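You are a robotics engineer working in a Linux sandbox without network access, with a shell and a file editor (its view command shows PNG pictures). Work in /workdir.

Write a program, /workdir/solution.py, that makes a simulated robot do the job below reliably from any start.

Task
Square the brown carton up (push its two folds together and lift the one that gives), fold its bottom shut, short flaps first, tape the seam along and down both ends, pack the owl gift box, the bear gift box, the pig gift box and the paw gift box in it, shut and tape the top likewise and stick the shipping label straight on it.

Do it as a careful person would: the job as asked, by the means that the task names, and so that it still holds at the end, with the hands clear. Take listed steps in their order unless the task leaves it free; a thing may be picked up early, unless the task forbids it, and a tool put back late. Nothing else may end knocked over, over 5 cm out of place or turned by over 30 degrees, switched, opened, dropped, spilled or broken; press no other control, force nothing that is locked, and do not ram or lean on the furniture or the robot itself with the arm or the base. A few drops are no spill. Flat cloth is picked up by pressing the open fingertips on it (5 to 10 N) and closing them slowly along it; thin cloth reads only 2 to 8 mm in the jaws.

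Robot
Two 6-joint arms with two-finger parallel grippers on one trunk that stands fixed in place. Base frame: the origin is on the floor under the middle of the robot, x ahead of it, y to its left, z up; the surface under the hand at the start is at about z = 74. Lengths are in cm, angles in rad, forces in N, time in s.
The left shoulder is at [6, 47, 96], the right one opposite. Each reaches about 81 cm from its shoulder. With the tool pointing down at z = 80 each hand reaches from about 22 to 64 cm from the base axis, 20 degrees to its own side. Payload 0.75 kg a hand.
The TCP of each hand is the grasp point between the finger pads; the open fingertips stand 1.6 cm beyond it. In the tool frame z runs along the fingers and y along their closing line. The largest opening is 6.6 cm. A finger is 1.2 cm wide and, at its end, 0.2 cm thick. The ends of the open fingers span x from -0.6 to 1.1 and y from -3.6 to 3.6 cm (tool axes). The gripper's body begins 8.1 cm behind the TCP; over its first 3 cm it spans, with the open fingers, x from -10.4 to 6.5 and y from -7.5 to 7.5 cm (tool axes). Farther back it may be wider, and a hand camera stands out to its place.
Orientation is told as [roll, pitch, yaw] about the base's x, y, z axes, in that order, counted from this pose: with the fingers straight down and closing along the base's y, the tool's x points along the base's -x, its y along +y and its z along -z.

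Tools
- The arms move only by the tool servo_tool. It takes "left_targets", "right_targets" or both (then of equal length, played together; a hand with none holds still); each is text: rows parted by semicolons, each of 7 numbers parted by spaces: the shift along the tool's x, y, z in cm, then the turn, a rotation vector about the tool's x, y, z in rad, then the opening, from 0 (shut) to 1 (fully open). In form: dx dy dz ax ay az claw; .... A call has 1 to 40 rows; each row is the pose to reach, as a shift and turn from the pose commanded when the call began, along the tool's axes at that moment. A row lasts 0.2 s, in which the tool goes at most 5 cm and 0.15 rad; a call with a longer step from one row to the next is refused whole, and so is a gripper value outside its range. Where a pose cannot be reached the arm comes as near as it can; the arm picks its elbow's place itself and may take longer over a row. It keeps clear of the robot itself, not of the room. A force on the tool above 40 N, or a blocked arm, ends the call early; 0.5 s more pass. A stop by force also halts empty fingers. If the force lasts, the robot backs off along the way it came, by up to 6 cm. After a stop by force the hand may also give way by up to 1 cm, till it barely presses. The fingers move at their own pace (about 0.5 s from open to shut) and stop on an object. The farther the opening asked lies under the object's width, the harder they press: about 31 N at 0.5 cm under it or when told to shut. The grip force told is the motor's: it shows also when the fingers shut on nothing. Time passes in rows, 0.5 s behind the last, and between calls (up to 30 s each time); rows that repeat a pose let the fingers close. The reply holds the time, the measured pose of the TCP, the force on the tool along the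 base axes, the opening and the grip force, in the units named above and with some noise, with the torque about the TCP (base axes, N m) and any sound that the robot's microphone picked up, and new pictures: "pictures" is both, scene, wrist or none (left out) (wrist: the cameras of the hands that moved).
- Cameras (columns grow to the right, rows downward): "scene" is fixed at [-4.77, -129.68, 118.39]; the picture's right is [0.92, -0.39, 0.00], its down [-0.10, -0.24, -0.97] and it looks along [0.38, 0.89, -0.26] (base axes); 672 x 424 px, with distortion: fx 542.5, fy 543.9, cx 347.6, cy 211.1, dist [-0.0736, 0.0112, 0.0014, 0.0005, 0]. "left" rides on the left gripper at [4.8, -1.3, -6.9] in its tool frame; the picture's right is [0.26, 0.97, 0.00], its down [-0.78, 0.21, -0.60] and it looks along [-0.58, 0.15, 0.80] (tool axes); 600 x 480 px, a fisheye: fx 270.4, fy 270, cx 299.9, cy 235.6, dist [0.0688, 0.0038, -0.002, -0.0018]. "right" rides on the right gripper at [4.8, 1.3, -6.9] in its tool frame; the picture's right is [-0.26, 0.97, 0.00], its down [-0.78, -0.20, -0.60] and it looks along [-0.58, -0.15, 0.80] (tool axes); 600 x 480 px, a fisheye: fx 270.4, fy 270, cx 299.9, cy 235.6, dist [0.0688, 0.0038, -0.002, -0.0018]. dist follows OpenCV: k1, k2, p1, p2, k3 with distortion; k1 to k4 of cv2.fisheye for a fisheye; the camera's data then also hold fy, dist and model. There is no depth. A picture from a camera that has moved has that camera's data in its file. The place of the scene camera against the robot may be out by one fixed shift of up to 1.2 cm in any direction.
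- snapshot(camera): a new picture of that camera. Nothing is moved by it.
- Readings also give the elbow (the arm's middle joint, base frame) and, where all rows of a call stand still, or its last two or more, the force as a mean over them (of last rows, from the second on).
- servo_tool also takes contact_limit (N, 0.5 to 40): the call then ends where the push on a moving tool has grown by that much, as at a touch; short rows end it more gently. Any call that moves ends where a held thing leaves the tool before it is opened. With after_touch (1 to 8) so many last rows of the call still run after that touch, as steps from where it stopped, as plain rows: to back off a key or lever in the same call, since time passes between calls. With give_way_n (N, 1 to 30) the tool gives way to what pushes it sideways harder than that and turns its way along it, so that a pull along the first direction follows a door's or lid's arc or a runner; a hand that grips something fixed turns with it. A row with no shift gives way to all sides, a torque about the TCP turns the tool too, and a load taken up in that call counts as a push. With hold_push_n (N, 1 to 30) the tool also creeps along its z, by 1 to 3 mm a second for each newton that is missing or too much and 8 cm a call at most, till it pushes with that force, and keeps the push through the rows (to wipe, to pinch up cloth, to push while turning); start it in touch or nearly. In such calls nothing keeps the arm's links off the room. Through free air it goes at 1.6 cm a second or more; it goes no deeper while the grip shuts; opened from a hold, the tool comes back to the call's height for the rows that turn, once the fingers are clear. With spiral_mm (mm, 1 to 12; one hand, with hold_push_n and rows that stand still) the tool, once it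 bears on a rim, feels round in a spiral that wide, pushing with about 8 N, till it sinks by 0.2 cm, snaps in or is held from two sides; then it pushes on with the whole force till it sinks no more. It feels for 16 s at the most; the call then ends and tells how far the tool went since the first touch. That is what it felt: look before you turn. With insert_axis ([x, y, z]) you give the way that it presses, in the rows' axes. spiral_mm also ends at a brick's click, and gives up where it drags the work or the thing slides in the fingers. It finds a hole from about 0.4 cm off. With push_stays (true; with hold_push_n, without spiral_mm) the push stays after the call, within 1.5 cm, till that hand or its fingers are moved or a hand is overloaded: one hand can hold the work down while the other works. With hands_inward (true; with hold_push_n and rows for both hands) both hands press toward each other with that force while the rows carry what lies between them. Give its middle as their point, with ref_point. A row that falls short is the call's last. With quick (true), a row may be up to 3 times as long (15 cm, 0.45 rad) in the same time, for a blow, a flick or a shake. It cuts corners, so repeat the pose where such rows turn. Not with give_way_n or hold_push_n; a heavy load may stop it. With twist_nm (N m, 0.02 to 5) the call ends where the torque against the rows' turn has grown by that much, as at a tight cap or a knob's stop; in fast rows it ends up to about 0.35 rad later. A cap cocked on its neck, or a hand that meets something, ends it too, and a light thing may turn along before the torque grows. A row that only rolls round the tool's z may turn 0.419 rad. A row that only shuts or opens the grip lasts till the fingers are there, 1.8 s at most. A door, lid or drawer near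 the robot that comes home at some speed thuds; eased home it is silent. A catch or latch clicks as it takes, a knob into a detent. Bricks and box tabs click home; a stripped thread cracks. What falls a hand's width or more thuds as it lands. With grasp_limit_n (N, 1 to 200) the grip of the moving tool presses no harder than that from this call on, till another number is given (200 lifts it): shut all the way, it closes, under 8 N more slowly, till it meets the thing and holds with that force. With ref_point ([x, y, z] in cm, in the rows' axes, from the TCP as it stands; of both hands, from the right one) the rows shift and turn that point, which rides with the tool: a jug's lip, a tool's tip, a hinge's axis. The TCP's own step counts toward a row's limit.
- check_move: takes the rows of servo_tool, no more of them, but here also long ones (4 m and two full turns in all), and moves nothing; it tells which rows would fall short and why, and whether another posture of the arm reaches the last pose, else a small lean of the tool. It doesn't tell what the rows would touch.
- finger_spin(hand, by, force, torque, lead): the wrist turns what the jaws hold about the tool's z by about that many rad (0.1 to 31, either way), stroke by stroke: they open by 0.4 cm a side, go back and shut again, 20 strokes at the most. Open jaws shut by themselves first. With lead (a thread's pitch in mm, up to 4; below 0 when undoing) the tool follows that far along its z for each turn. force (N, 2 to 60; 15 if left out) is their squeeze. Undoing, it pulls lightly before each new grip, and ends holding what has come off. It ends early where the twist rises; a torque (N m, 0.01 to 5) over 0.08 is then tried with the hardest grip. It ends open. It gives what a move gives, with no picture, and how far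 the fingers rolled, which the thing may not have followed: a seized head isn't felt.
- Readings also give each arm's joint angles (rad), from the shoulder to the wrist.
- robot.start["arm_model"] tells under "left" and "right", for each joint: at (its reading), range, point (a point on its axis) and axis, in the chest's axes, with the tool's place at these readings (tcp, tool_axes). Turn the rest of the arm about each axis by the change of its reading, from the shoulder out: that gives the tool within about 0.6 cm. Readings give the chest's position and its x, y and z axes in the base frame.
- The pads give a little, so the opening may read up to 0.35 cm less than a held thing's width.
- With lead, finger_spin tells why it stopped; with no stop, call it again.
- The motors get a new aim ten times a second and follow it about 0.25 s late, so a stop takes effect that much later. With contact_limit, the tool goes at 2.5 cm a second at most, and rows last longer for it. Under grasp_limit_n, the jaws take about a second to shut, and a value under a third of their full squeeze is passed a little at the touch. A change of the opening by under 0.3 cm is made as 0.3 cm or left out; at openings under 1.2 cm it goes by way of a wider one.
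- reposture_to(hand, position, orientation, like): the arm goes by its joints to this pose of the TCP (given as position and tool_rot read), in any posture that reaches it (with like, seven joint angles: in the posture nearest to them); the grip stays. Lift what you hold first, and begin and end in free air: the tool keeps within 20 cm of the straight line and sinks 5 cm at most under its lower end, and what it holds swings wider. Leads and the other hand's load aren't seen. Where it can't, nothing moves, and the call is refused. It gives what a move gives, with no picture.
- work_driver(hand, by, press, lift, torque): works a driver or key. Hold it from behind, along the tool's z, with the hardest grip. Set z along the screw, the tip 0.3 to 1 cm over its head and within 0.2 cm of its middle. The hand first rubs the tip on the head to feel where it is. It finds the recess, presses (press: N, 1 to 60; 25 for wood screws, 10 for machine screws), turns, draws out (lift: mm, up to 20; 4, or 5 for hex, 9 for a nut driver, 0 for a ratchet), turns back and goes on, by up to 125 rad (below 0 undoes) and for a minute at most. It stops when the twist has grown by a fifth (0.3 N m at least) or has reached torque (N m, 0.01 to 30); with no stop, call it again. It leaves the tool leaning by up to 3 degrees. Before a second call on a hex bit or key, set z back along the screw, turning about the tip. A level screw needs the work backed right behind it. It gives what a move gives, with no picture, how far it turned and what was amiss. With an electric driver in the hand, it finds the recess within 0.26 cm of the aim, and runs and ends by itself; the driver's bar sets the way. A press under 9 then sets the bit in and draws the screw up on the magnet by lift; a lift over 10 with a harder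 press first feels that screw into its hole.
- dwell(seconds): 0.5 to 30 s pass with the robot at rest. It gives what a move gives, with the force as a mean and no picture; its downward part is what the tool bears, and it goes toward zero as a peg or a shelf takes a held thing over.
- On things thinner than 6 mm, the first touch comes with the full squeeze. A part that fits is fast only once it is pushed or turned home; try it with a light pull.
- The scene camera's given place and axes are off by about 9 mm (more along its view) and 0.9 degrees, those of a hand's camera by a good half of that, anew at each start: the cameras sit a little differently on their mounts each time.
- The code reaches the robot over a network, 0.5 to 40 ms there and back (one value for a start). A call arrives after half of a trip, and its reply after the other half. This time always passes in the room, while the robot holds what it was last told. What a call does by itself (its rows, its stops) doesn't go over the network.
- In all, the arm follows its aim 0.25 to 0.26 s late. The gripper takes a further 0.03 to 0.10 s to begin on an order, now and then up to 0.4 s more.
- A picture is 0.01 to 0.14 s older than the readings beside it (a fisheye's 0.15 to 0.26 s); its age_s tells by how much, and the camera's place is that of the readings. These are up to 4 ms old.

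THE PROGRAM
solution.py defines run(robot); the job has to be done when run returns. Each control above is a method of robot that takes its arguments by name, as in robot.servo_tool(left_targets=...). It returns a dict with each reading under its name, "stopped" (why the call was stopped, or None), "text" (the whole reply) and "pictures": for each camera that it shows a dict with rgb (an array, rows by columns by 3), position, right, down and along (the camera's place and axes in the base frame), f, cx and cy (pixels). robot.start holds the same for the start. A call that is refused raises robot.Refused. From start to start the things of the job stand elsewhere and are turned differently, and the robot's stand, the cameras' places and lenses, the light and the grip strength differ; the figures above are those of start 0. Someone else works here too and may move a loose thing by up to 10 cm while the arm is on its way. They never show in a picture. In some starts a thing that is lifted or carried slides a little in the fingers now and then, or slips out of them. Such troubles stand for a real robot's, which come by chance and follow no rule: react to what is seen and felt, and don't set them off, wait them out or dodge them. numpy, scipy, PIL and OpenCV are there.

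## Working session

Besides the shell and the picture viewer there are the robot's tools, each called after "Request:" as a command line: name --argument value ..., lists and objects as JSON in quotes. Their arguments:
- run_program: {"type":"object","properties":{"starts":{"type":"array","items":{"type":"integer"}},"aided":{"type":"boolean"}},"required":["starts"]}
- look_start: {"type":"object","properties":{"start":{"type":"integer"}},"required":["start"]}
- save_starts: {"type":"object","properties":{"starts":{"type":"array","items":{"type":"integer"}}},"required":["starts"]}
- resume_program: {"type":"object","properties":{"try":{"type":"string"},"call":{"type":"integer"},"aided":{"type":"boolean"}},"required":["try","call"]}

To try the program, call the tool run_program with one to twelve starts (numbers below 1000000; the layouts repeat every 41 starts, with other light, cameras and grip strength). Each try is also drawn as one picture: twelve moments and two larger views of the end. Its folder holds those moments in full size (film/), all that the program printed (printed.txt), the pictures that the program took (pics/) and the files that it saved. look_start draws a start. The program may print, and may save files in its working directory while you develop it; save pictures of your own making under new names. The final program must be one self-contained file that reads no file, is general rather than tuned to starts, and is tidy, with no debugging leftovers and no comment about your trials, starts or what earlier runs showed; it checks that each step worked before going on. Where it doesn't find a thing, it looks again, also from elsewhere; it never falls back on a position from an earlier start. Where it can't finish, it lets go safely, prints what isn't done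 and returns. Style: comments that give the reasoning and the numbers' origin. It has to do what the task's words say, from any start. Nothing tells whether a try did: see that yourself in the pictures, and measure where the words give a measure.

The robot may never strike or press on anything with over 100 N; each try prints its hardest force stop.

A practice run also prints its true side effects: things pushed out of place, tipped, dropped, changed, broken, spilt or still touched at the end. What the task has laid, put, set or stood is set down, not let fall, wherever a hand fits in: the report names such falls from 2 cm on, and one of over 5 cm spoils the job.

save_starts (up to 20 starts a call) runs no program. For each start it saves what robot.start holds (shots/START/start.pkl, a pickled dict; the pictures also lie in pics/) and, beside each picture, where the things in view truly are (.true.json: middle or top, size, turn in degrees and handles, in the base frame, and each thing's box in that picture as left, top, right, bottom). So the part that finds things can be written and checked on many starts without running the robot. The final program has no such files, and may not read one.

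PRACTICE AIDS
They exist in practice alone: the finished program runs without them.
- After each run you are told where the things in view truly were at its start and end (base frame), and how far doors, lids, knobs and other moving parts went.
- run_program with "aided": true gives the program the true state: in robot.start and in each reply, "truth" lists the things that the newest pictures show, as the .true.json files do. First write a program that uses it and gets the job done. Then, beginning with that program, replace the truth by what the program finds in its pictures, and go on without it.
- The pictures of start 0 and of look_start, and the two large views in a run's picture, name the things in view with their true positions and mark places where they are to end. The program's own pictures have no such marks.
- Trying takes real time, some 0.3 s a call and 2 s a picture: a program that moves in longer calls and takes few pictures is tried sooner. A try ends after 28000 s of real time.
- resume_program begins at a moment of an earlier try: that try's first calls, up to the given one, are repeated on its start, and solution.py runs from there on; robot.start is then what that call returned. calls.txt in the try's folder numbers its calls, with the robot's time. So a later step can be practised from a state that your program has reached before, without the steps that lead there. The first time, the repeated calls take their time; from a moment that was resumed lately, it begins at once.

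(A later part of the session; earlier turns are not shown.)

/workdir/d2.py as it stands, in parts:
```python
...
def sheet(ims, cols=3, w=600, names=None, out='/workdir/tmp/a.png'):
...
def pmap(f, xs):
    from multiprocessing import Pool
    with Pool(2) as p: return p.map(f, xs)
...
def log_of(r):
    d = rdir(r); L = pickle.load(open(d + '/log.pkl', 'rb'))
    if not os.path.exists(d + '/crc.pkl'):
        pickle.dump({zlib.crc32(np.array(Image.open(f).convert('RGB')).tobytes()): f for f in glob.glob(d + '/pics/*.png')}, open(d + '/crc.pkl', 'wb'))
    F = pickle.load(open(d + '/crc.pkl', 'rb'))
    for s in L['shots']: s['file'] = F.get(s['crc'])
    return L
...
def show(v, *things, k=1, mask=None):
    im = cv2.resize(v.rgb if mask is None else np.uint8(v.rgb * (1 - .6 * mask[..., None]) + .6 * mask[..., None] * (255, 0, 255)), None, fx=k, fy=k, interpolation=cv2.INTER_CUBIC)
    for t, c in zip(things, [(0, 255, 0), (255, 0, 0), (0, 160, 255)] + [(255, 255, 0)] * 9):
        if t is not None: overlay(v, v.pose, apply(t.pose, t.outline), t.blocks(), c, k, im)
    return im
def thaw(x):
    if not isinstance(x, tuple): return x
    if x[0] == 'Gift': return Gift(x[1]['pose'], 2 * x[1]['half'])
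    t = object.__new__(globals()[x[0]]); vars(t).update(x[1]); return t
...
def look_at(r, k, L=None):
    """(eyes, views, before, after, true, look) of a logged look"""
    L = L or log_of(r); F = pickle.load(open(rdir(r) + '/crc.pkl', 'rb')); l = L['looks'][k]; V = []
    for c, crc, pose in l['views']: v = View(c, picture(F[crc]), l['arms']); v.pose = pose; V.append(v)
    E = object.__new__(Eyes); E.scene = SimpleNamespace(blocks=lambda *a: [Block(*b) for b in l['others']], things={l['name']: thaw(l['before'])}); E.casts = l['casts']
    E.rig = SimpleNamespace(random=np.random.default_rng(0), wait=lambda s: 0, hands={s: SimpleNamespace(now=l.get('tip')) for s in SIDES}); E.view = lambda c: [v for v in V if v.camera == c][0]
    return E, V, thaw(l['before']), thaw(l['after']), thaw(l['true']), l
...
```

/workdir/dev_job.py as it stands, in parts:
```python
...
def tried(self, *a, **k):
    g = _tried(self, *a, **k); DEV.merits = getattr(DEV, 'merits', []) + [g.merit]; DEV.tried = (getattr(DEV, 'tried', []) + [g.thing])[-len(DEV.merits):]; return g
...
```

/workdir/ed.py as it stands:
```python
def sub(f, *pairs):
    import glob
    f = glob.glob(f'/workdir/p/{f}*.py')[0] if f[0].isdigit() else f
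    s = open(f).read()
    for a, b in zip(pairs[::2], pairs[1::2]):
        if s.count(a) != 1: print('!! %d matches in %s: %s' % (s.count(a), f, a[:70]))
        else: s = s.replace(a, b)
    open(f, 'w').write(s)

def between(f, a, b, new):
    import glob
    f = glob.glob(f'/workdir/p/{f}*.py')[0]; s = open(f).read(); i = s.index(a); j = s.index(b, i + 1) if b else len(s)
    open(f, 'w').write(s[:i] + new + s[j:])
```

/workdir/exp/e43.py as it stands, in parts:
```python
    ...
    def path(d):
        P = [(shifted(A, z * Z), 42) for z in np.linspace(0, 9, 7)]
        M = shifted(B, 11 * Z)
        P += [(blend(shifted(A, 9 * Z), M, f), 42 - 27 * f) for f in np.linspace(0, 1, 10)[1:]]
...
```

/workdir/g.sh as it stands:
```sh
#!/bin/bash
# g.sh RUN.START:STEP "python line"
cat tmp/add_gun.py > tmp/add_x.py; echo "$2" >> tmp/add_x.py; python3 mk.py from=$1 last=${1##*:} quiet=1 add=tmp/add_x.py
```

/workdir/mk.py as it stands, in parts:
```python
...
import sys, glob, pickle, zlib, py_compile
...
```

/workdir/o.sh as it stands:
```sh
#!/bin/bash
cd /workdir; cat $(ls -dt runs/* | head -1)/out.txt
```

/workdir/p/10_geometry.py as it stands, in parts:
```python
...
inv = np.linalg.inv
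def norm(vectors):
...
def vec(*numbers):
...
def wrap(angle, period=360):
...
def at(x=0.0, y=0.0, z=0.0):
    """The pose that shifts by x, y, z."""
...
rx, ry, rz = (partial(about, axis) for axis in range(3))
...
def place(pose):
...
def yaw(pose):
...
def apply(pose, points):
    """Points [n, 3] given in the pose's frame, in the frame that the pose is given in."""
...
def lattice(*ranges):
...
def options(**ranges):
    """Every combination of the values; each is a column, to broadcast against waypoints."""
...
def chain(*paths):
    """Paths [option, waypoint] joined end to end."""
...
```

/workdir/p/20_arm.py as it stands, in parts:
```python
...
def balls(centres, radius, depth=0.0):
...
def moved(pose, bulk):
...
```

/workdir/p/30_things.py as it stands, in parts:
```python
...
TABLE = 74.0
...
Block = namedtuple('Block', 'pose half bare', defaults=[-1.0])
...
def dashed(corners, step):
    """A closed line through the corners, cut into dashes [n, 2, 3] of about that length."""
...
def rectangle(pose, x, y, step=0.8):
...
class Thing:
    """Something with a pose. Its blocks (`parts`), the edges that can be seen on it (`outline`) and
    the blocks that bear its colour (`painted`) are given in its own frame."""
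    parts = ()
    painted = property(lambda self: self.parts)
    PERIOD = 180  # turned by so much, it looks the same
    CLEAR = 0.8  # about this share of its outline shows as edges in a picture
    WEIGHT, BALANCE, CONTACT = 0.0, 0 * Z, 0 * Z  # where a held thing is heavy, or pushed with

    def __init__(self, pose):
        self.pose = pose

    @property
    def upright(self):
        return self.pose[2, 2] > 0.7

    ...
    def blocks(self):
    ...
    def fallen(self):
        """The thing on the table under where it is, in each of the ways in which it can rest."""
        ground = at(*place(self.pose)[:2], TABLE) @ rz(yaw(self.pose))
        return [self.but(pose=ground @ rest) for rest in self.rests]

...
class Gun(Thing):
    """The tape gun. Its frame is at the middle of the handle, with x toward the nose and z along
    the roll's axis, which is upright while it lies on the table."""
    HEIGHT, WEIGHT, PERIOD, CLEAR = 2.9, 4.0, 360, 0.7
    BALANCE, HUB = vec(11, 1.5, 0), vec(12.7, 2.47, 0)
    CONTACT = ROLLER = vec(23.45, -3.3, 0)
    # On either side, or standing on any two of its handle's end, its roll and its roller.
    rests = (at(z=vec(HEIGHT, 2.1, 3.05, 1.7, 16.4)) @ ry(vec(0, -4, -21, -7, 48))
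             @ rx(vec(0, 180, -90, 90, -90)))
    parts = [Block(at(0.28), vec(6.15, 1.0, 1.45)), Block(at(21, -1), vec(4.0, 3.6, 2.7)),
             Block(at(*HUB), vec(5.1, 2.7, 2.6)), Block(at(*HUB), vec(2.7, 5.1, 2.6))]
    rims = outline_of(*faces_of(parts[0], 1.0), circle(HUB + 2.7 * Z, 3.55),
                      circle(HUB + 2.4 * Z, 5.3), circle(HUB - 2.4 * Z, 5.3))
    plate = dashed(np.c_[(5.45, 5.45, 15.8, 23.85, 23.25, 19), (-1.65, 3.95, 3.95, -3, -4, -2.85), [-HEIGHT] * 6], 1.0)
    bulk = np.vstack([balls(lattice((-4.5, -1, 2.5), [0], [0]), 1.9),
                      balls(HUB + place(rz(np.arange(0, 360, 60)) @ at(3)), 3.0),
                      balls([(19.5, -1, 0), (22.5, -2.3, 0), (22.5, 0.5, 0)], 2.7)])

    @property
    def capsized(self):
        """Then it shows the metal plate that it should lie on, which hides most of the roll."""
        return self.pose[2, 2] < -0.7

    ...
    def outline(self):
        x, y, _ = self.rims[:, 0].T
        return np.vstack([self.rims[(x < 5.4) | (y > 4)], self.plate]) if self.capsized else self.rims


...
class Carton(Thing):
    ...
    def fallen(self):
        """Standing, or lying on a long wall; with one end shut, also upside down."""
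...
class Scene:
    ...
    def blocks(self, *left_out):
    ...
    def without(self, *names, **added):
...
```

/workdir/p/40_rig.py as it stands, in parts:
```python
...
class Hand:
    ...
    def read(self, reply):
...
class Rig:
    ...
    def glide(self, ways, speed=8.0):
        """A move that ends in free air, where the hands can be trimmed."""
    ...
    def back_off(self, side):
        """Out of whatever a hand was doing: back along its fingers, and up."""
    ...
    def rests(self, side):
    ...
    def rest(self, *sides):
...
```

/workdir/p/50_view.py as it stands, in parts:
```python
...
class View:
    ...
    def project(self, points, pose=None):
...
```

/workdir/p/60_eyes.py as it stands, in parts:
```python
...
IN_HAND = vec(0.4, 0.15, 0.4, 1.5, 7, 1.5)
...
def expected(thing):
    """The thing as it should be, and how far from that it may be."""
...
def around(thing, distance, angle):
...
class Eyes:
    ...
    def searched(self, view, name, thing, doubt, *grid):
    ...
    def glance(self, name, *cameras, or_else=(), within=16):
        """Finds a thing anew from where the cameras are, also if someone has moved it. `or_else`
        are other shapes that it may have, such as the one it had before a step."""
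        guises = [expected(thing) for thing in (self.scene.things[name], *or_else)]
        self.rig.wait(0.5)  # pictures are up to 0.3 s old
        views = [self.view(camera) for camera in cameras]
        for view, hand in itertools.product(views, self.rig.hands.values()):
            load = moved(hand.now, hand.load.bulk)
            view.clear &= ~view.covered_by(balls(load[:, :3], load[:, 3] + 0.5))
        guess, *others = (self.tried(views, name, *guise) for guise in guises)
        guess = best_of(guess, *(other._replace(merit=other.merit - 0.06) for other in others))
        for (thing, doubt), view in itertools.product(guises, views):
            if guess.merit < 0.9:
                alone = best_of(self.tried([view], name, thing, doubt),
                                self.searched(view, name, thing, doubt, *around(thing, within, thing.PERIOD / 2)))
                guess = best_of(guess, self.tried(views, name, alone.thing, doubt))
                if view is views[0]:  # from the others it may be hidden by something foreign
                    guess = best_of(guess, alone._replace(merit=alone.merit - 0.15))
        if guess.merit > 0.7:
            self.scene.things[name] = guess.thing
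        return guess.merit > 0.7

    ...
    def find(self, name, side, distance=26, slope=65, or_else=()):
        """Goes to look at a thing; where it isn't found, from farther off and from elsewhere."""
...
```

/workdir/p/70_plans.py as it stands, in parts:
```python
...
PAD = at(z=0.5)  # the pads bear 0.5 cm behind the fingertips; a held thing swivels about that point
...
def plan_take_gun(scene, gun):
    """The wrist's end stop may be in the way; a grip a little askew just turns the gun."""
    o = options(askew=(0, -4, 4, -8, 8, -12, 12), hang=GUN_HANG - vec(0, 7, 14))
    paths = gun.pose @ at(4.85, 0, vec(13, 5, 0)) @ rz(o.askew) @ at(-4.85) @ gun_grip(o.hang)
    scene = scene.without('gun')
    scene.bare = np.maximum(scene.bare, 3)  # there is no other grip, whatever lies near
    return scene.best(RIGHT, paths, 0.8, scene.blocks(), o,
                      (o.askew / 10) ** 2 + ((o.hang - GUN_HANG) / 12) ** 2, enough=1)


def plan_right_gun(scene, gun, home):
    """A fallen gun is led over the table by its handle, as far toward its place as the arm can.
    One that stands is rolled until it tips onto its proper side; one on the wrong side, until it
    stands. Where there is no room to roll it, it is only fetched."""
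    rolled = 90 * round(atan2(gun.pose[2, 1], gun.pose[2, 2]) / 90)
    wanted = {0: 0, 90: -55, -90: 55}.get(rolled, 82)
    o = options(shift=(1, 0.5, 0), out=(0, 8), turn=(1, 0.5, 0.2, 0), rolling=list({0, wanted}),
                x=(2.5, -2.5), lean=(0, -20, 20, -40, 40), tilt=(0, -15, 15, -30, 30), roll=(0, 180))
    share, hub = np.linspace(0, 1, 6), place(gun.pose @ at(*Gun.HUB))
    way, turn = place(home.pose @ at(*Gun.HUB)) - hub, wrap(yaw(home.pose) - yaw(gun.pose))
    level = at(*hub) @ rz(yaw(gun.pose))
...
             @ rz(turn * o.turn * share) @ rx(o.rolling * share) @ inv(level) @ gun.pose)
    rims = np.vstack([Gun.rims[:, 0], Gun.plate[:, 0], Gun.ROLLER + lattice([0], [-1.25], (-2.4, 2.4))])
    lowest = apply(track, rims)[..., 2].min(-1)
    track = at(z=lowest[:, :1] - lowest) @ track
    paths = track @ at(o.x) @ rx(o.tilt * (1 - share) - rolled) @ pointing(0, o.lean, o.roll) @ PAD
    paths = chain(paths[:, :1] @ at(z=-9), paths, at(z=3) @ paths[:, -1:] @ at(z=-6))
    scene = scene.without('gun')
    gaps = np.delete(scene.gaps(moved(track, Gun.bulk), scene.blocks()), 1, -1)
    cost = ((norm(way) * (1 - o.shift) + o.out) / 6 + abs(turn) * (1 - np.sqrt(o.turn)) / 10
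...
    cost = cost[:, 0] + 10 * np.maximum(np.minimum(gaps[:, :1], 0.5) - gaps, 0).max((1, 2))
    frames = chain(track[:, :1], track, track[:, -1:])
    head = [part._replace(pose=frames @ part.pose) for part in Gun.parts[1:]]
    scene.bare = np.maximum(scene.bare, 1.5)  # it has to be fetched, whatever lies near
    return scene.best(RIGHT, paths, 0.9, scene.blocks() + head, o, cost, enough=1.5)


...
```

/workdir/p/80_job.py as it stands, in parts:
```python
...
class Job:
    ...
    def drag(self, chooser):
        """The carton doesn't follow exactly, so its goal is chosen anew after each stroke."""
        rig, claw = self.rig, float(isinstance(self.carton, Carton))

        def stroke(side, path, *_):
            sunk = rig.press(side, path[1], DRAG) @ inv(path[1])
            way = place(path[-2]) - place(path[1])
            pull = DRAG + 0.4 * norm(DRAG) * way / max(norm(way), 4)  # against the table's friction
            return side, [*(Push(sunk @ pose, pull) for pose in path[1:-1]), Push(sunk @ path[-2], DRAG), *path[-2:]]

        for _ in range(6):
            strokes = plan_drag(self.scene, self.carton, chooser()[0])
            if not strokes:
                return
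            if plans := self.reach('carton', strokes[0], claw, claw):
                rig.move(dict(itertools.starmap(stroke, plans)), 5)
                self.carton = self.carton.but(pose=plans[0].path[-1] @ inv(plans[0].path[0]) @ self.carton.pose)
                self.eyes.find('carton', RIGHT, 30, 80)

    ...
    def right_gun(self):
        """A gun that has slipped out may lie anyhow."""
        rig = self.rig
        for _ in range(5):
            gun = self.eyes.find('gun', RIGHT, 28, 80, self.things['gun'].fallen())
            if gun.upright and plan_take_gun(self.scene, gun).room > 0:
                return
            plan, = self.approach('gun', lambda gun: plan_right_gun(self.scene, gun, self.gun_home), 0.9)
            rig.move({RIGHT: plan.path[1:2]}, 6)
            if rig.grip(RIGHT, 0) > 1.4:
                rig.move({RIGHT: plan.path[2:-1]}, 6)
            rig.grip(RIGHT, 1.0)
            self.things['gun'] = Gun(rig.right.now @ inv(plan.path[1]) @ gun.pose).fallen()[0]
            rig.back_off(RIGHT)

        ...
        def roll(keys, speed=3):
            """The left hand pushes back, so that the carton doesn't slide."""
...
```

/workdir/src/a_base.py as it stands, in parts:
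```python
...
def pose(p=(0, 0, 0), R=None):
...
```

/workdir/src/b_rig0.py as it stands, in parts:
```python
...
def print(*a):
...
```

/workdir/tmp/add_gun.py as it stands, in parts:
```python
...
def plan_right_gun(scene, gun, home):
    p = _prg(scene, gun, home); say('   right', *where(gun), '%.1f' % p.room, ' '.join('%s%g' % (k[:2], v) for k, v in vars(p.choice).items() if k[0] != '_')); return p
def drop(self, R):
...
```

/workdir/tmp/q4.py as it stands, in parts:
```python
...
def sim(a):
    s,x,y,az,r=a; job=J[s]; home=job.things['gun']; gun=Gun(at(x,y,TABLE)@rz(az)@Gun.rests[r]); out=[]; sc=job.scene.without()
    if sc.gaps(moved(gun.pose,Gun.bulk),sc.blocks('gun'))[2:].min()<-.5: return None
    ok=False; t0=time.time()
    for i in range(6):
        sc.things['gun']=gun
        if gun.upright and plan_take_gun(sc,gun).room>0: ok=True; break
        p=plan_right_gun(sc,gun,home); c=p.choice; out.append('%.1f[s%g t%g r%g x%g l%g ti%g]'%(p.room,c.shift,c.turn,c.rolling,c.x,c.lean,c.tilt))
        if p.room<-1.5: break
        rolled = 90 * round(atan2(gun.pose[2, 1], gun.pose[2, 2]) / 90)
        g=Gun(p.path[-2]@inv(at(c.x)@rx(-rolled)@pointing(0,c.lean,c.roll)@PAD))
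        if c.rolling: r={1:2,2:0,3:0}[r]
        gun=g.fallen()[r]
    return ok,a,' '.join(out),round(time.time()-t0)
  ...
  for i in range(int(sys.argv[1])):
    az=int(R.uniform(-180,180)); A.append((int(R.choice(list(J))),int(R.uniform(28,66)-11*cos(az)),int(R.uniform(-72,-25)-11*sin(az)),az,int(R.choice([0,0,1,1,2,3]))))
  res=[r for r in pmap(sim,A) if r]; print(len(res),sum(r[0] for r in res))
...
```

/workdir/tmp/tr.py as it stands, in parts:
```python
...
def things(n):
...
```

View /workdir/tmp/a.png

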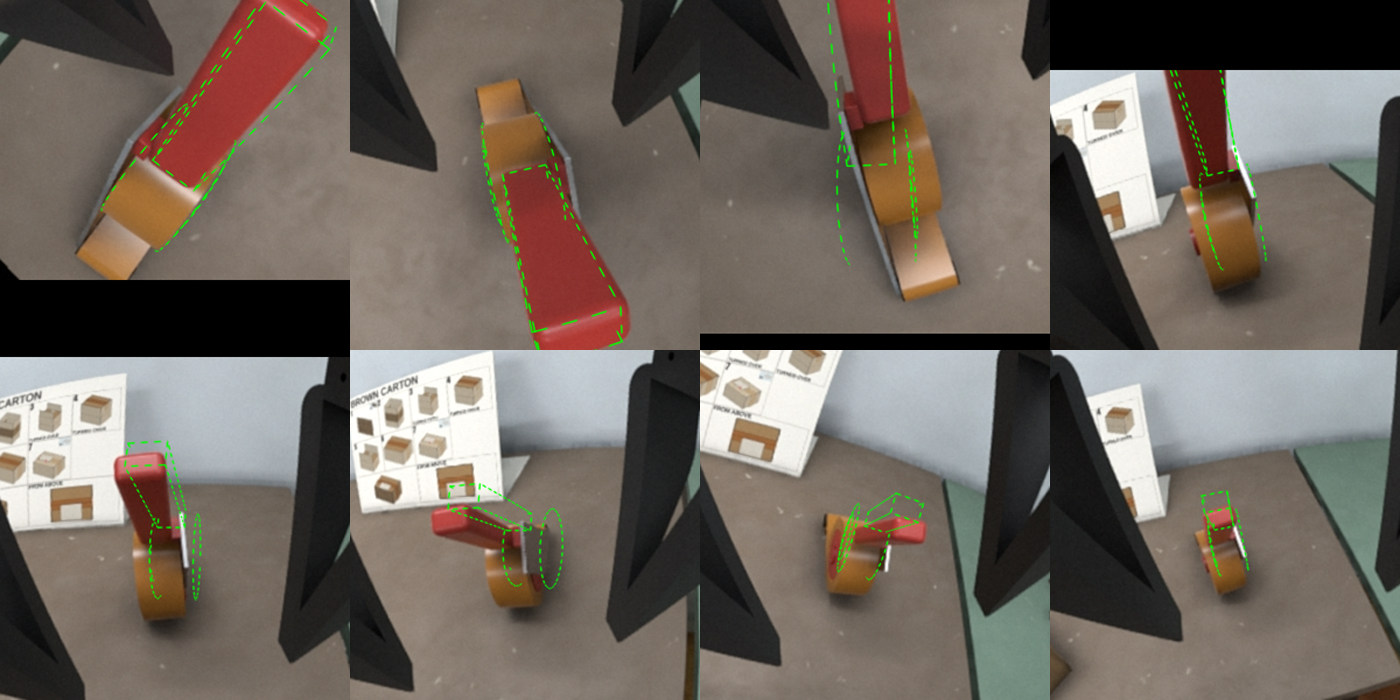

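```bash
cd /workdir && cat > tmp/e.py <<'EOF'
from ed import *
sub('70', "{0: 0, 90: -55, -90: 55}", "{0: 0, 90: -48, -90: 48}", "x=(2.5, -2.5), lean=(0, -20, 20, -40, 40), tilt=", "x=(2.5, -2.5), lean=vec(0, -20, 20, -40, 40) - 30 * gun.pose[2, 0],\n                tilt=", "at(z=3) @ paths[:, -1:] @ at(z=-6))", "at(z=1.5) @ paths[:, -1:] @ at(z=-7))")
sub('80', "Gun(rig.right.now @ inv(plan.path[1]) @ gun.pose).fallen()[0]\n            rig.back_off(RIGHT)", "Gun(rig.right.now @ inv(plan.path[1]) @ self.things['gun'].pose)\n            rig.glide({RIGHT: [rig.right.aim @ inv(plan.path[-2]) @ plan.path[-1]]})",
"""        for _ in range(5):
            gun = self.eyes.find('gun', RIGHT, 28, 80, self.things['gun'].fallen())""", """        for _ in range(6):
            gun = self.eyes.find('gun', RIGHT, 32, 70, self.things['gun'].fallen())""")
EOF
PYTHONPATH=. python3 tmp/e.py; export OMP_NUM_THREADS=1 OPENBLAS_NUM_THREADS=1; sed -i 's/{1:2,2:0,3:0}/{1:2+2*(x%2),2:0,3:0,4:0}/; s/\[0,0,1,1,2,3\]/[0,4,1,1,2,3]/' tmp/q4.py; python3 tmp/q4.py 200 | cut -c1-220 | grep -v "^(True"
```

```text
Traceback (most recent call last):
  File "/workdir/tmp/q4.py", line 19, in <module>
    for a in ((50,69.5,-63.9,106,0),(58,42.6,-72.6,83,1),(59,54.3,-76,157,1)): print(sim(a))
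                                                                                     ~~~^^^
  File "/workdir/tmp/q4.py", line 16, in sim
    gun=g.fallen()[r]
        ~~~~~~~~~~^^^
TypeError: list indices must be integers or slices, not float
```

```bash
cd /workdir && cat > tmp/e.py <<'EOF'
from ed import *
sub('80', "@ self.things['gun'].pose)\n            rig.glide", "@ self.things['gun'].pose).fallen()[0]\n            rig.glide")
sub('30', 'in each of the ways in which it can rest."""', 'in each way that it can rest, the nearest first."""', "for rest in self.rests]", "\n                for rest in sorted(self.rests, key=lambda rest: -rest[2, :3] @ self.pose[2, :3])]", "@ rest) \n", "@ rest)\n")
EOF
PYTHONPATH=. python3 tmp/e.py; export OMP_NUM_THREADS=1 OPENBLAS_NUM_THREADS=1; sed -i 's/(x%2)/(int(x)%2)/' tmp/q4.py; python3 tmp/q4.py 200 | cut -c1-220 | grep -v "^(True"
```

```text
Traceback (most recent call last):
  File "/workdir/tmp/q4.py", line 19, in <module>
    for a in ((50,69.5,-63.9,106,0),(58,42.6,-72.6,83,1),(59,54.3,-76,157,1)): print(sim(a))
                                                                                     ~~~^^^
  File "/workdir/tmp/q4.py", line 15, in sim
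    if c.rolling: r={1:2+2*(int(x)%2),2:0,3:0,4:0}[r]
                    ~~~~~~~~~~~~~~~~~~~~~~~~~~~~~~^^^
KeyError: 0
```

```bash
cd /workdir && export OMP_NUM_THREADS=1 OPENBLAS_NUM_THREADS=1; sed -i 's/gun=g.fallen()\[r\]/gun=Gun(at(*place(g.pose@at(*Gun.HUB))[:2],TABLE)@rz(yaw(g.pose))@at(*-place(Gun.rests[r]@at(*Gun.HUB))[:2])@Gun.rests[r])/' tmp/q4.py; python3 tmp/q4.py 200 | cut -c1-220 | grep -v "^(True"
```

```text
(False, (59, 54.3, -76, 157, 1), '1.1[s0.5 t0 r82 x2.5 l-22.0927 ti0] 0.9[s0.5 t0 r48 x2.5 l-30.751 ti0] 3.1[s1 t0.2 r0 x2.5 l0 ti0] 3.4[s1 t0 r0 x2.5 l0 ti0] 3.4[s1 t0 r0 x2.5 l0 ti0] 3.4[s1 t0 r0 x2.5 l0 ti0]', 2)
158 155
(False, (78, 55, -53, -41, 1), '0.2[s1 t1 r82 x2.5 l-2.09269 ti30] 3.5[s1 t1 r0 x2.5 l22.2943 ti0] 3.6[s1 t0.5 r0 x2.5 l22.2943 ti0] 3.6[s1 t0 r0 x2.5 l22.2943 ti0] 3.6[s1 t0 r0 x2.5 l22.2943 ti0] 3.6[s1 t0 r0 x2.5 l22.2
(False, (93, 50, -31, 15, 1), '1.6[s0 t1 r82 x2.5 l-2.09269 ti0] 2.3[s0 t1 r48 x2.5 l-10.751 ti0] 2.1[s0 t0 r0 x2.5 l0 ti0] 2.1[s0 t0 r0 x2.5 l0 ti0] 2.1[s0 t0 r0 x2.5 l0 ti0] 2.1[s0 t0 r0 x2.5 l0 ti0]', 2)
(False, (58, 75, -28, -157, 3), '-3.1[s1 t1 r-48 x-2.5 l-43.6561 ti15]', 1)
```

```bash
cd /workdir && cat > tmp/e.py <<'EOF'
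from ed import *
between('70', "    o = options(shift=(1, 0.5, 0)", "    rims = np.vstack", '''    share, hub = np.linspace(0, 1, 6), place(gun.pose @ at(*Gun.HUB))
    way, turn = place(home.pose @ at(*Gun.HUB)) - hub, wrap(yaw(home.pose) - yaw(gun.pose))
    o = options(shift=(1, 0.5, 0), out=(0, 8), turn=(turn, turn / 2, 0, -35, 35), rolling=list({0, wanted}),
                x=(2.5, -2.5), lean=vec(0, -20, 20, -40, 40) - 30 * gun.pose[2, 0],
                tilt=(0, -15, 15, -30, 30), roll=(0, 180))
    level = at(*hub) @ rz(yaw(gun.pose))
    track = (at((way[0] * o.shift + o.out) * share, way[1] * o.shift * share) @ level
             @ rz(o.turn * share) @ rx(o.rolling * share) @ inv(level) @ gun.pose)
''')
between('70', "    scene = scene.without('gun')\n    gaps = np.delete", "    frames = chain(track[:, :1]", '''    scene = scene.without('gun')
    scene.bare = np.maximum(scene.bare, 1.5 + scene.bare / 5)  # it has to be fetched, whatever lies near
    gaps = np.delete(scene.gaps(moved(track, Gun.bulk), scene.blocks()), 1, -1)
    cost = ((norm(way) * (1 - o.shift) + o.out) / 5 + (wrap(turn - o.turn) / 35) ** 2
            + 20 * (o.rolling != wanted) + np.abs(o.lean) / 30 + (o.tilt / 12) ** 2 - o.x / 5)
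    cost = cost[:, 0] + 10 * np.maximum(np.minimum(gaps[:, :1], 0) - gaps, 0).max((1, 2))
''')
sub('70', "    scene.bare = np.maximum(scene.bare, 1.5)  # it has to be fetched, whatever lies near\n", "")
EOF
PYTHONPATH=. python3 tmp/e.py; export OMP_NUM_THREADS=1 OPENBLAS_NUM_THREADS=1; sed -i 's/t%g r%g x%g l%g/t%.0f r%g x%g l%.0f/' tmp/q4.py; python3 tmp/q4.py 300 | cut -c1-220 | grep -v "^(True"
```

```text
246 244
(False, (58, 75, -28, -157, 3), '-2.7[s1 t175 r-48 x2.5 l-24 ti15]', 1)
(False, (58, 37, -17, -46, 0), '-2.7[s1 t32 r0 x2.5 l-20 ti0]', 1)
```

```bash
cd /workdir && sed -i "s/'%s%g' % (k\[:2\], v)/'%s%g' % (k[:2], round(v, 1))/" tmp/add_gun.py; ./g.sh 096.59:16 "FALLEN=(54,-76,157,1); NDROP=10"
```

```text
resume 096_start59 call 596
```

Request:
resume_program --try "096_start59" --call 775 --aided true

```text
start 59: the program ran to its end; ended at 2156 s after 348 calls; force stops 0; side effects: none; picture: runs/101_start59/film.png
truly, at the start (base frame, cm): brown carton middle [46.5, -13.0, 74.2], turned -90.0 degrees; owl gift box middle [49.5, 10.6, 76.1], turned 104.0 degrees; brown carton inside top [42.0, -13.0, 82.3], turned -90.0 degrees; bear gift box middle [48.0, 21.0, 75.6], turned -149.0 degrees; pig gift box middle [36.9, 7.4, 75.7], turned -16.0 degrees; paw gift box middle [38.5, 27.8, 75.4], turned -40.0 degrees; shipping label middle [58.5, 11.5, 81.5], turned -90.0 degrees; brown carton left bottom flap middle [37.8, -10.0, 74.8], turned to 0.0 degrees (shut 90.0, open 0.0); brown carton front bottom flap middle [37.4, -13.0, 74.2], turned to 0.0 degrees (shut 90.0, open 0.0); brown carton left wall middle [46.5, -10.0, 74.8], turned to 2.0 degrees (shut 90.0, open 0.0); brown carton back bottom flap middle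 [37.4, -29.0, 75.1], turned to 0.0 degrees (shut 90.0, open 0.0); brown carton back wall middle [46.5, -29.0, 75.1], turned to 178.0 degrees (shut 90.0, open 0.0); brown carton left top flap middle [55.2, -10.0, 74.8], turned to 0.0 degrees (shut 90.0, open 0.0); brown carton front top flap middle [55.6, -13.0, 74.2], turned to 0.0 degrees (shut 90.0, open 0.0); brown carton right bottom flap middle [37.7, -32.0, 74.5], turned to -0.0 degrees (shut 90.0, open 0.0); brown carton right wall middle [46.5, -32.0, 74.5], turned to 2.0 degrees (shut 90.0, open 0.0)
truly, at the end (base frame, cm): brown carton middle [32.2, -19.2, 79.2], turned 136.0 degrees; shipping label middle [39.7, -10.2, 84.5], turned -134.0 degrees; brown carton front top flap middle [35.0, -16.2, 84.3], turned to 90.5 degrees (shut 90.0, open 0.0); brown carton left top flap middle [42.8, -18.1, 83.5], turned to 95.6 degrees (shut 90.0, open 0.0); little owl middle [36.5, 51.0, 75.9], turned -90.0 degrees; brown carton left wall middle [45.8, -20.8, 79.2], turned to 88.3 degrees (shut 90.0, open 0.0); brown carton back top flap middle [40.4, -10.0, 84.3], turned to 90.6 degrees (shut 90.0, open 0.0); picket fence middle [44.5, 52.5, 75.9], turned -90.0 degrees; brown carton right top flap middle [32.6, -8.1, 83.3], turned to 98.5 degrees (shut 90.0, open 0.0); picket fence middle [52.0, 51.0, 75.9], turned -90.0 degrees; brown carton right wall middle [29.7, -5.3, 79.2], turned to 88.3 degrees (shut 90.0, open 0.0); brown carton back wall middle [43.2, -7.0, 79.2], turned to 91.7 degrees (shut 90.0, open 0.0)
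truly, parts that move: brown carton left bottom flap turns from 90 (shut) to 0 (open) degrees: 0 at the start, 0 to 89.8 on the way, 89.8 at the end; brown carton front bottom flap turns from 90 (shut) to 0 (open) degrees: 0 at the start, 0 to 90.1 on the way, 90.1 at the end; brown carton left wall turns from 90 (shut) to 0 (open) degrees: 2 at the start, 2 to 88.3 on the way, 88.3 at the end; brown carton back bottom flap turns from 90 (shut) to 0 (open) degrees: 0 at the start, 0 to 90.1 on the way, 90.1 at the end; brown carton back wall turns from 90 (shut) to 0 (open) degrees: 178 at the start, 91.7 to 178 on the way, 91.7 at the end; brown carton left top flap turns from 90 (shut) to 0 (open) degrees: 0 at the start, 0 to 95.8 on the way, 95.6 at the end; brown carton front top flap turns from 90 (shut) to 0 (open) degrees: 0 at the start, 0 to 90.5 on the way, 90.5 at the end; brown carton right bottom flap turns from 90 (shut) to 0 (open) degrees: -0 at the start, -0 to -0 on the way, -0 at the end
Could not take: the gun is not where it seemed to be
Could not take: the gun is not where it seemed to be
Could not take: right hand out of reach, approached as far as the arm can
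Could not take: there is no room for the hands at the gun
Could not take: there is no room for the hands at the gun
Could not take: there is no room for the hands at the gun
Done.
```

```bash
cd /workdir && ./o.sh | grep -v "BAD gun\|grip gun\|right_gun/" | cut -c1-200 | head -50
```

```text
 1603 == 16 tape the top
 1608    right [ 54. -76.  77. 156.] [ 0.1 -0.  -1. ] 0.4 sh1 ou0 tu-145.2 ro82 x2.5 le-2.7 ti-15 ro180
 1632    right [ 43. -61.  75.  35.] [ 0.1  1.  -0.1] 1.0 sh1 ou0 tu-23.9 ro-48 x2.5 le-3.4 ti0 ro0
 1647    right [ 38. -67.  76.  40.] [ 0.1  1.  -0. ] 1.0 sh0.5 ou0 tu-14.3 ro-48 x2.5 le-3.7 ti0 ro0
 1667    right [ 41. -65.  76.  65.] [ 0.1  0.1 -1. ] 0.8 sh1 ou0 tu-54.3 ro82 x2.5 le-2 ti0 ro180
 1690    right [ 37. -66.  77.  31.] [ 0.3 -0.9 -0. ] 1.8 sh1 ou0 tu-35 ro48 x2.5 le9.6 ti0 ro180
 1730 TAKEN
 1743 DROP 0.22 [ 38.  -9. 117. -50.] [-0.8  0.5  0.1]
 1783 TAKEN
 1798 DROP 0.89 [ 61. -37. 107. 124.] [-0.8 -0.6  0.1]
 1815    right [ 72. -40.  77. 120.] [ 0. -0.  1.] 1.3 sh1 ou0 tu-108.9 ro0 x2.5 le-20 ti-15 ro0
 1855 TAKEN
 1861 DROP 0.29 [ 57. -52.  91.  53.] [-0.2 -0.4  0.9]
 1884    take_gun/r 0.4 q2@2 aske=-4 hang=43
 1890 TAKEN
 1908 DROP 0.48 [ 55. -20. 110. 143.] [-0.8 -0.2  0.5]
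 1924    right [ 69. -22.  76.  93.] [ 0.1  0.1 -1. ] 0.5 sh1 ou0 tu-82.1 ro82 x-2.5 le18.3 ti-15 ro0
 1951    right [ 48. -56.  78.  13.] [ 0.4 -0.9 -0. ] 2.0 sh1 ou0 tu-1.9 ro48 x2.5 le9 ti0 ro0
 1986 TAKEN
 1998 DROP 0.67 [  57.  -49.  102. -102.] [-0.8  0.3  0.5]
 2018    right [  77.  -47.   77. -148.] [ 0.1  1.  -0.1] -0.9 sh1 ou0 tu159.1 ro-48 x-2.5 le-43.3 ti30 ro180
 2033    right [  76.  -46.   77. -146.] [ 0.1  1.  -0. ] -1.0 sh1 ou0 tu156.5 ro-48 x-2.5 le-43.9 ti30 ro180
 2047    right [  76.  -46.   78. -146.] [ 0.1  1.  -0. ] -1.0 sh1 ou0 tu156.9 ro-48 x-2.5 le-44.2 ti30 ro180
 2061 TROUBLE the gun is not where it seemed to be < take_gun:2358 right_gun:2347
 2066    right [  76.  -47.   78. -149.] [ 0.1  1.  -0.1] -1.0 sh1 ou0 tu159.9 ro-48 x-2.5 le-44.3 ti15 ro180
 2076    right [  77.  -47.   78. -149.] [ 0.1  1.  -0.1] -1.0 sh1 ou0 tu159.5 ro-48 x-2.5 le-43.7 ti15 ro180
 2084    right [  77.  -46.   78. -148.] [ 0.1  1.  -0.2] -0.9 sh1 ou0 tu158.9 ro-48 x-2.5 le-43.2 ti15 ro180
 2093 TROUBLE the gun is not where it seemed to be < take_gun:2358 right_gun:2347
 2102    right [  76.  -47.   78. -150.] [ 0.4 -0.9  0. ] -0.0 sh1 ou0 tu35 ro48 x2.5 le-30.6 ti30 ro180
 2114 TROUBLE right hand out of reach, approached as far as the arm can < take_gun:2358 right_gun:2348 move:785 send:753
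 2123    right [  78.  -47.   78. -152.] [ 0.3 -0.9  0. ] -1.9 sh0 ou8 tu81.3 ro48 x2.5 le-30 ti30 ro180
 2123 TROUBLE there is no room for the hands at the gun < take_gun:2358 right_gun:2347 approach:2075 approach:2749 reach:2060
 2135    right [  78.  -47.   78. -153.] [ 0.4 -0.9 -0. ] -2.3 sh1 ou8 tu81.8 ro48 x2.5 le-30.7 ti30 ro180
 2135 TROUBLE there is no room for the hands at the gun < take_gun:2358 right_gun:2347 approach:2075 approach:2749 reach:2060
 2145    right [  77.  -47.   79. -153.] [ 0.4 -0.9 -0. ] -1.8 sh1 ou8 tu81.9 ro48 x2.5 le-31.2 ti30 ro180
 2145 TROUBLE there is no room for the hands at the gun < take_gun:2358 right_gun:2347 approach:2075 approach:2749 reach:2060
 2156 real 480 s, 224 calls, 124 pictures
```

```bash
cd /workdir && export OMP_NUM_THREADS=1 OPENBLAS_NUM_THREADS=1; cat > tmp/q3.py <<'EOF'
exec(open('d2.py').read())
np.set_printoptions(precision=2)
o0=Gun.outline
nose=np.vstack([Gun.plate, *(dashed(vec((16.6,6.05,z),(24.4,-2.45,z)),1.0)[:11] for z in (-2.4,2.4)), dashed(vec((24.7,-3.3,-2.4),(24.7,-3.3,2.4)),1.)[:5]])
o1=property(lambda s: o0.fget(s) if abs(s.pose[2,2])>.7 else np.vstack([s.rims,nose]))
def one(a):
    r,k=a; out=[]
    for o in (o0,o1):
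      Gun.outline=o
      E,V,b,af,t,l=look_at(r,k); ms=[]
      for rest in Gun.rests:
        th,d=expected(Gun(at(*place(af.pose)[:2],TABLE)@rz(yaw(af.pose))@rest))
        al=E.searched(V[0],'gun',th,d,*around(th,18,180)); ms.append(max(E.tried(V,'gun',al.thing,d).merit,al.merit-.15))
      out.append(vec(*ms))
    return '%s #%d t%d slope %.0f %s %s'%(r[0],k,l['t'],90-np.degrees(np.arccos(-(af.middle-place(V[0].pose))[2]/norm(af.middle-place(V[0].pose)))),*out)
ks=[]
for r in ((99,58),(101,59)):
    L=log_of(r); ks+=[(r,k) for k,l in enumerate(L['looks']) if l['name']=='gun' and l['kind']=='glance' and l['or_else'] and abs(thaw(l['after']).pose[2,2])<.7 and not 1130<l['t']<1252]
for r in pmap(one,ks): print(r)
EOF
python3 tmp/q3.py
```

```text
99 #2 t842 slope 71 [0.24 0.36 0.67 0.68 0.52] [0.24 0.36 0.88 0.7  0.4 ]
99 #13 t944 slope 62 [0.28 0.41 0.83 0.72 0.39] [0.28 0.41 0.77 0.48 0.36]
99 #14 t950 slope 80 [0.24 0.46 0.92 0.8  0.33] [0.24 0.46 0.9  0.66 0.28]
101 #2 t1632 slope 79 [0.32 0.41 0.77 0.8  0.66] [0.32 0.41 0.76 0.68 0.73]
101 #8 t1690 slope 65 [0.36 0.43 0.98 0.86 0.36] [0.36 0.43 1.06 0.79 0.44]
101 #33 t1951 slope 73 [0.43 0.54 1.15 1.14 0.48] [0.43 0.54 1.2  1.03 0.59]
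101 #39 t2011 slope 52 [0.39 0.4  0.76 0.84 0.54] [0.39 0.4  0.8  0.91 0.53]
101 #40 t2017 slope 71 [0.37 0.46 0.69 0.89 0.47] [0.37 0.46 0.73 0.79 0.46]
101 #50 t2065 slope 72 [0.45 0.44 0.84 0.83 0.52] [0.45 0.44 0.84 0.79 0.5 ]
101 #57 t2102 slope 72 [0.43 0.47 0.73 0.78 0.53] [0.43 0.47 0.91 0.76 0.56]
101 #59 t2123 slope 68 [0.39 0.46 0.86 0.8  0.38] [0.39 0.46 1.   0.83 0.42]
101 #60 t2135 slope 69 [0.33 0.57 0.9  0.78 0.53] [0.33 0.57 0.93 0.75 0.5 ]
101 #61 t2145 slope 70 [0.42 0.57 0.94 0.81 0.48] [0.42 0.57 0.95 0.77 0.46]
```

```bash
cd /workdir && export OMP_NUM_THREADS=1 OPENBLAS_NUM_THREADS=1; cat > tmp/q6.py <<'EOF'
exec(open('tmp/q3.py').read().split('def one')[0])
Gun.outline=o1; ims=[]
for r,k in (((99,58),2),((101,59),2),((101,59),39),((101,59),40)):
    E,V,b,af,t,l=look_at(r,k); th,d=expected(Gun(at(*place(af.pose)[:2],TABLE)@rz(yaw(af.pose))@Gun.rests[2]))
    g=E.searched(V[0],'gun',th,d,*around(th,18,180)).thing; v=V[0]; c=3*v.project(apply(g.pose,[(9,0,0)]))[0].astype(int); h=250
    ims.append(np.pad(show(v,g,k=3),((h,h),(h,h),(0,0)))[c[1]:c[1]+2*h,c[0]:c[0]+2*h])
sheet(ims,4,400)
EOF
python3 tmp/q6.py
```

```text
(no output)
```

View /workdir/tmp/a.png

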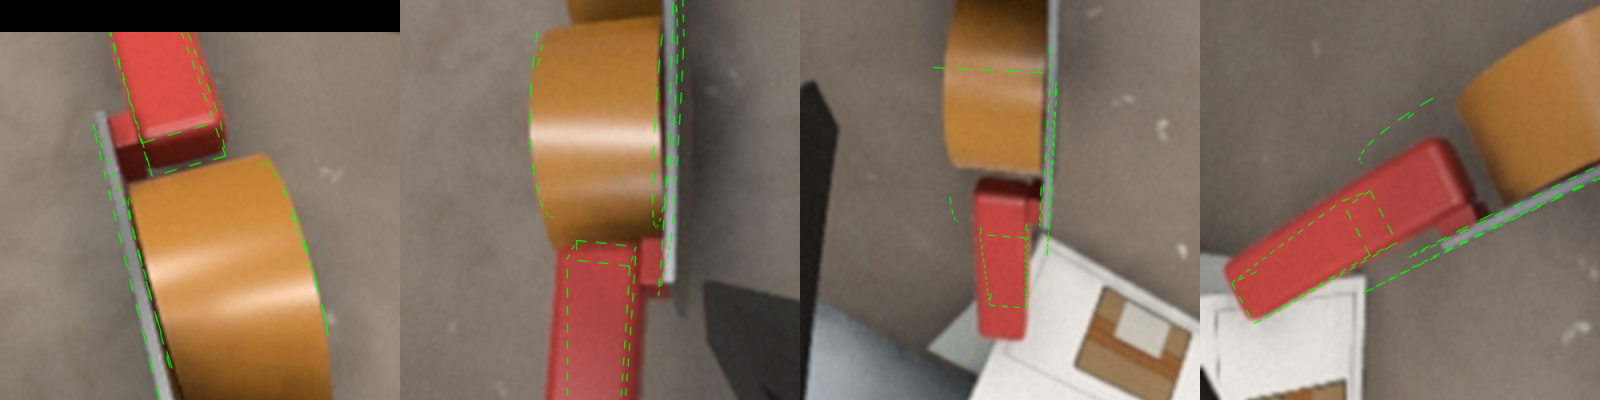

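```bash
cd /workdir && cat > tmp/e.py <<'EOF'
from ed import *
between('30', "    # On either side, or standing on", "    parts = [Block(at(0.28)", """    # On either side, on its handle's end and its roller, or anyhow on its roll.
    rests = [*at(z=vec(HEIGHT, 2.1, 1.7)) @ ry(vec(0, -4, -7)) @ rx(vec(0, 180, 90)),
             *at(HUB[0], 0, 5.3) @ ry(np.linspace(-21, 48, 7)) @ rx(-90) @ at(*-HUB)]
""")
between('30', "    plate = dashed(", "    bulk = np.vstack([balls(lattice((-4.5", """    plate = dashed(vec((5.45, -1.65, 0), (5.45, 3.95, 0), (15.8, 3.95, 0), (23.85, -3, 0),
                       (23.25, -4, 0), (19, -2.85, 0)) - HEIGHT * Z, 1.0)
    tape = rectangle(at(20.5, 1.8) @ rz(-47.5) @ rx(90), 5.7, 2.4)
""")
sub('30', "        return np.vstack([self.rims[(x < 5.4) | (y > 4)], self.plate]) if self.capsized else self.rims\n",
"""        if self.capsized:
            return np.vstack([self.rims[(x < 5.4) | (y > 4)], self.plate])
        return self.rims if self.upright or OLD else np.vstack([self.rims, self.plate, self.tape])
""", "HEIGHT, WEIGHT, PERIOD, CLEAR = 2.9, 4.0, 360, 0.7", "HEIGHT, WEIGHT, PERIOD, CLEAR, SURE = 2.9, 4.0, 360, 0.7, 1.1",
"    WEIGHT, BALANCE, CONTACT = 0.0,", "    SURE = 0.9  # a guess of this merit ends the search for it\n    WEIGHT, BALANCE, CONTACT = 0.0,")
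sub('60', "if guess.merit < 0.9:", "if guess.merit < thing.SURE:")
EOF
PYTHONPATH=. python3 tmp/e.py; export OMP_NUM_THREADS=1 OPENBLAS_NUM_THREADS=1; sed -i 's/for o in (o0,o1):/for o in (1,0):/; s/Gun.outline=o$/globals()["OLD"]=o/; s/precision=2/precision=0/; s/vec(\*ms)/(100*vec(*ms)).astype(int)/' tmp/q3.py; python3 tmp/q3.py
```

```text
99 #2 t842 slope 71 [23 36 69 70 30 25 27 32 58 49] [23 36 63 88 22 30 30 25 41 38]
99 #13 t944 slope 62 [28 41 69 79 57 42 30 45 43 34] [28 41 45 76 55 49 40 35 37 29]
99 #14 t950 slope 80 [24 46 79 93 91 65 65 52 52 37] [24 46 64 89 84 67 55 30 41 48]
101 #2 t1632 slope 79 [ 31  40  73  77  88  94  89 103  95  68] [31 40 65 75 81 86 86 99 93 69]
101 #8 t1690 slope 65 [36 43 93 97 85 63 36 46 41 31] [ 36  43  71 104  90  61  32  40  46  34]
101 #33 t1951 slope 73 [ 43  54 117 111 112  97  69  45  52  51] [ 43  54 104 112 108 104  76  57  51  47]
101 #39 t2011 slope 52 [38 40 83 72 86 96 76 64 41 51] [ 38  40  85  83  91 103  85  76  46  43]
101 #40 t2017 slope 71 [ 36  46  88  74  89 105  93  80  55  43] [ 36  46  80  82 105 110 100  70  54  47]
101 #50 t2065 slope 72 [44 44 82 69 87 98 93 80 56 51] [ 44  44  81  73  93 103  96  82  42  49]
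101 #57 t2102 slope 72 [ 42  46  77  65  84 101  92  76  53  42] [ 42  46  70  91  94 112  96  85  69  42]
101 #59 t2123 slope 68 [38 45 81 85 67 56 49 52 49 37] [38 45 77 94 74 64 50 57 47 24]
101 #60 t2135 slope 69 [32 57 79 89 87 73 65 74 71 50] [32 57 71 93 82 68 66 57 69 48]
101 #61 t2145 slope 70 [41 56 81 88 84 73 76 57 70 47] [41 56 77 89 81 69 44 62 63 46]
```

```bash
cd /workdir && export OMP_NUM_THREADS=1 OPENBLAS_NUM_THREADS=1; cat > tmp/q7.py <<'EOF'
exec(open('d2.py').read())
np.set_printoptions(precision=1)
def one(a):
    r,k=a; out=[]
    for o in (1,0):
      globals()['OLD']=o
      E,V,b,af,t,l=look_at(r,k); g=E.tried(V,'gun',b,IN_HAND,l['tip']@inv(PAD)); out+=[round(float(g.merit),2),place(g.thing.pose@at(*Gun.ROLLER))-place((t or af).pose@at(*Gun.ROLLER))]
    return '%s #%d %s %s | %s %s'%(r[1],k,*out)
ks=[]
for s in (44,93,54,64,78,59):
    L=log_of((96,s)); ks+=[((96,s),k) for k,l in enumerate(L['looks']) if l['name']=='gun' and l['kind']=='grip' and abs(thaw(l['after']).pose[2,2])<.7]
for r in pmap(one,ks): print(r)
EOF
python3 tmp/q7.py
```

```text
44 #38 0.97 [ 0.5  0.  -0.5] | 0.9 [ 0.5  0.1 -0.4]
44 #94 0.88 [ 0.4 -0.1 -0.3] | 0.93 [ 0.4 -0.  -0.3]
93 #40 0.92 [-1.1  0.3  0.7] | 0.9 [-0.9  0.   0.3]
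93 #98 1.03 [-0.4 -0.2 -0.3] | 0.97 [-0.2 -0.1 -0.3]
54 #33 0.99 [-0.3 -0.4 -0.5] | 0.97 [-0.2 -0.3 -0.5]
54 #98 0.96 [-0.4 -0.4 -0.5] | 0.89 [-0.2 -0.2 -0.5]
64 #30 0.91 [-0.5  0.5 -0.2] | 0.89 [-0.6  0.6 -0. ]
64 #86 1.02 [-0.4  0.3 -0.3] | 0.92 [-0.4  0.4 -0.3]
78 #42 1.01 [-0.3 -0.2 -0.2] | 0.98 [-0.  -0.  -0.2]
78 #101 0.94 [ 0.1  0.4 -0.2] | 0.99 [-0.1 -0.1 -0.3]
59 #33 0.92 [ 0.1 -0.  -0.1] | 0.9 [ 0.3  0.1 -0.1]
59 #94 0.95 [-0.  -0.  -0.3] | 0.95 [ 0.1 -0.  -0.3]
```

```bash
cd /workdir && sed -i 's/ or OLD else/ else/' p/30_things.py && ls runs | awk -F_start '$1>=80{printf "%s:%s ", $1,$2}'; echo; for d in runs/*; do if grep -q "held thing left" $d/out.txt 2>/dev/null; then echo -n "${d#runs/} "; fi; done; echo; export OMP_NUM_THREADS=1 OPENBLAS_NUM_THREADS=1; python3 dry.py "[7,26]" 0; cat t.sh
```

```text
080:0 081:1 081:3 081:4 081:5 082:11 082:12 082:18 082:2 082:22 082:26 082:6 082:7 083:11 083:12 083:18 083:2 083:22 083:26 083:6 083:7 084:26 085:26 086:26 087:26 088:26 089:11 089:18 089:2 089:22 089:26 089:6 089:7 090:7 091:7 092:7 093:18 094:26 095:44 095:46 095:47 095:52 095:58 095:59 095:77 095:80 096:44 096:50 096:54 096:58 096:59 096:64 096:78 096:93 097:58 098:58 099:58 100:59 101:59 
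053_start16 083_start26 083_start7 084_start26 086_start26 087_start26 088_start26 089_start18 089_start26 095_start44 095_start58 096_start44 096_start50 096_start58 096_start59 
7l cpu59: 
26rF cpu64: stroke/l -0.1 q2@4, jump right q4 22
#!/bin/bash
# t.sh RUN: troubles of each try
cd /workdir; for d in runs/$1_*; do echo "--- $d $(grep '== ' $d/out.txt | tail -1)"; grep "TROUBLE\|LET GO\|Error" $d/out.txt | sed 's/; the commanded pose is now the measured one//; s/(the readings are from after the stop)//; s/:[0-9]*//g; s/TROUBLE //' | cut -c1-${2:-140} | head -${3:-7}; done
```

```bash
cd /workdir && rm -rf p_bak13 && cp -r p p_bak13 && python3 mk.py quiet=1
```

```text
(no output)
```

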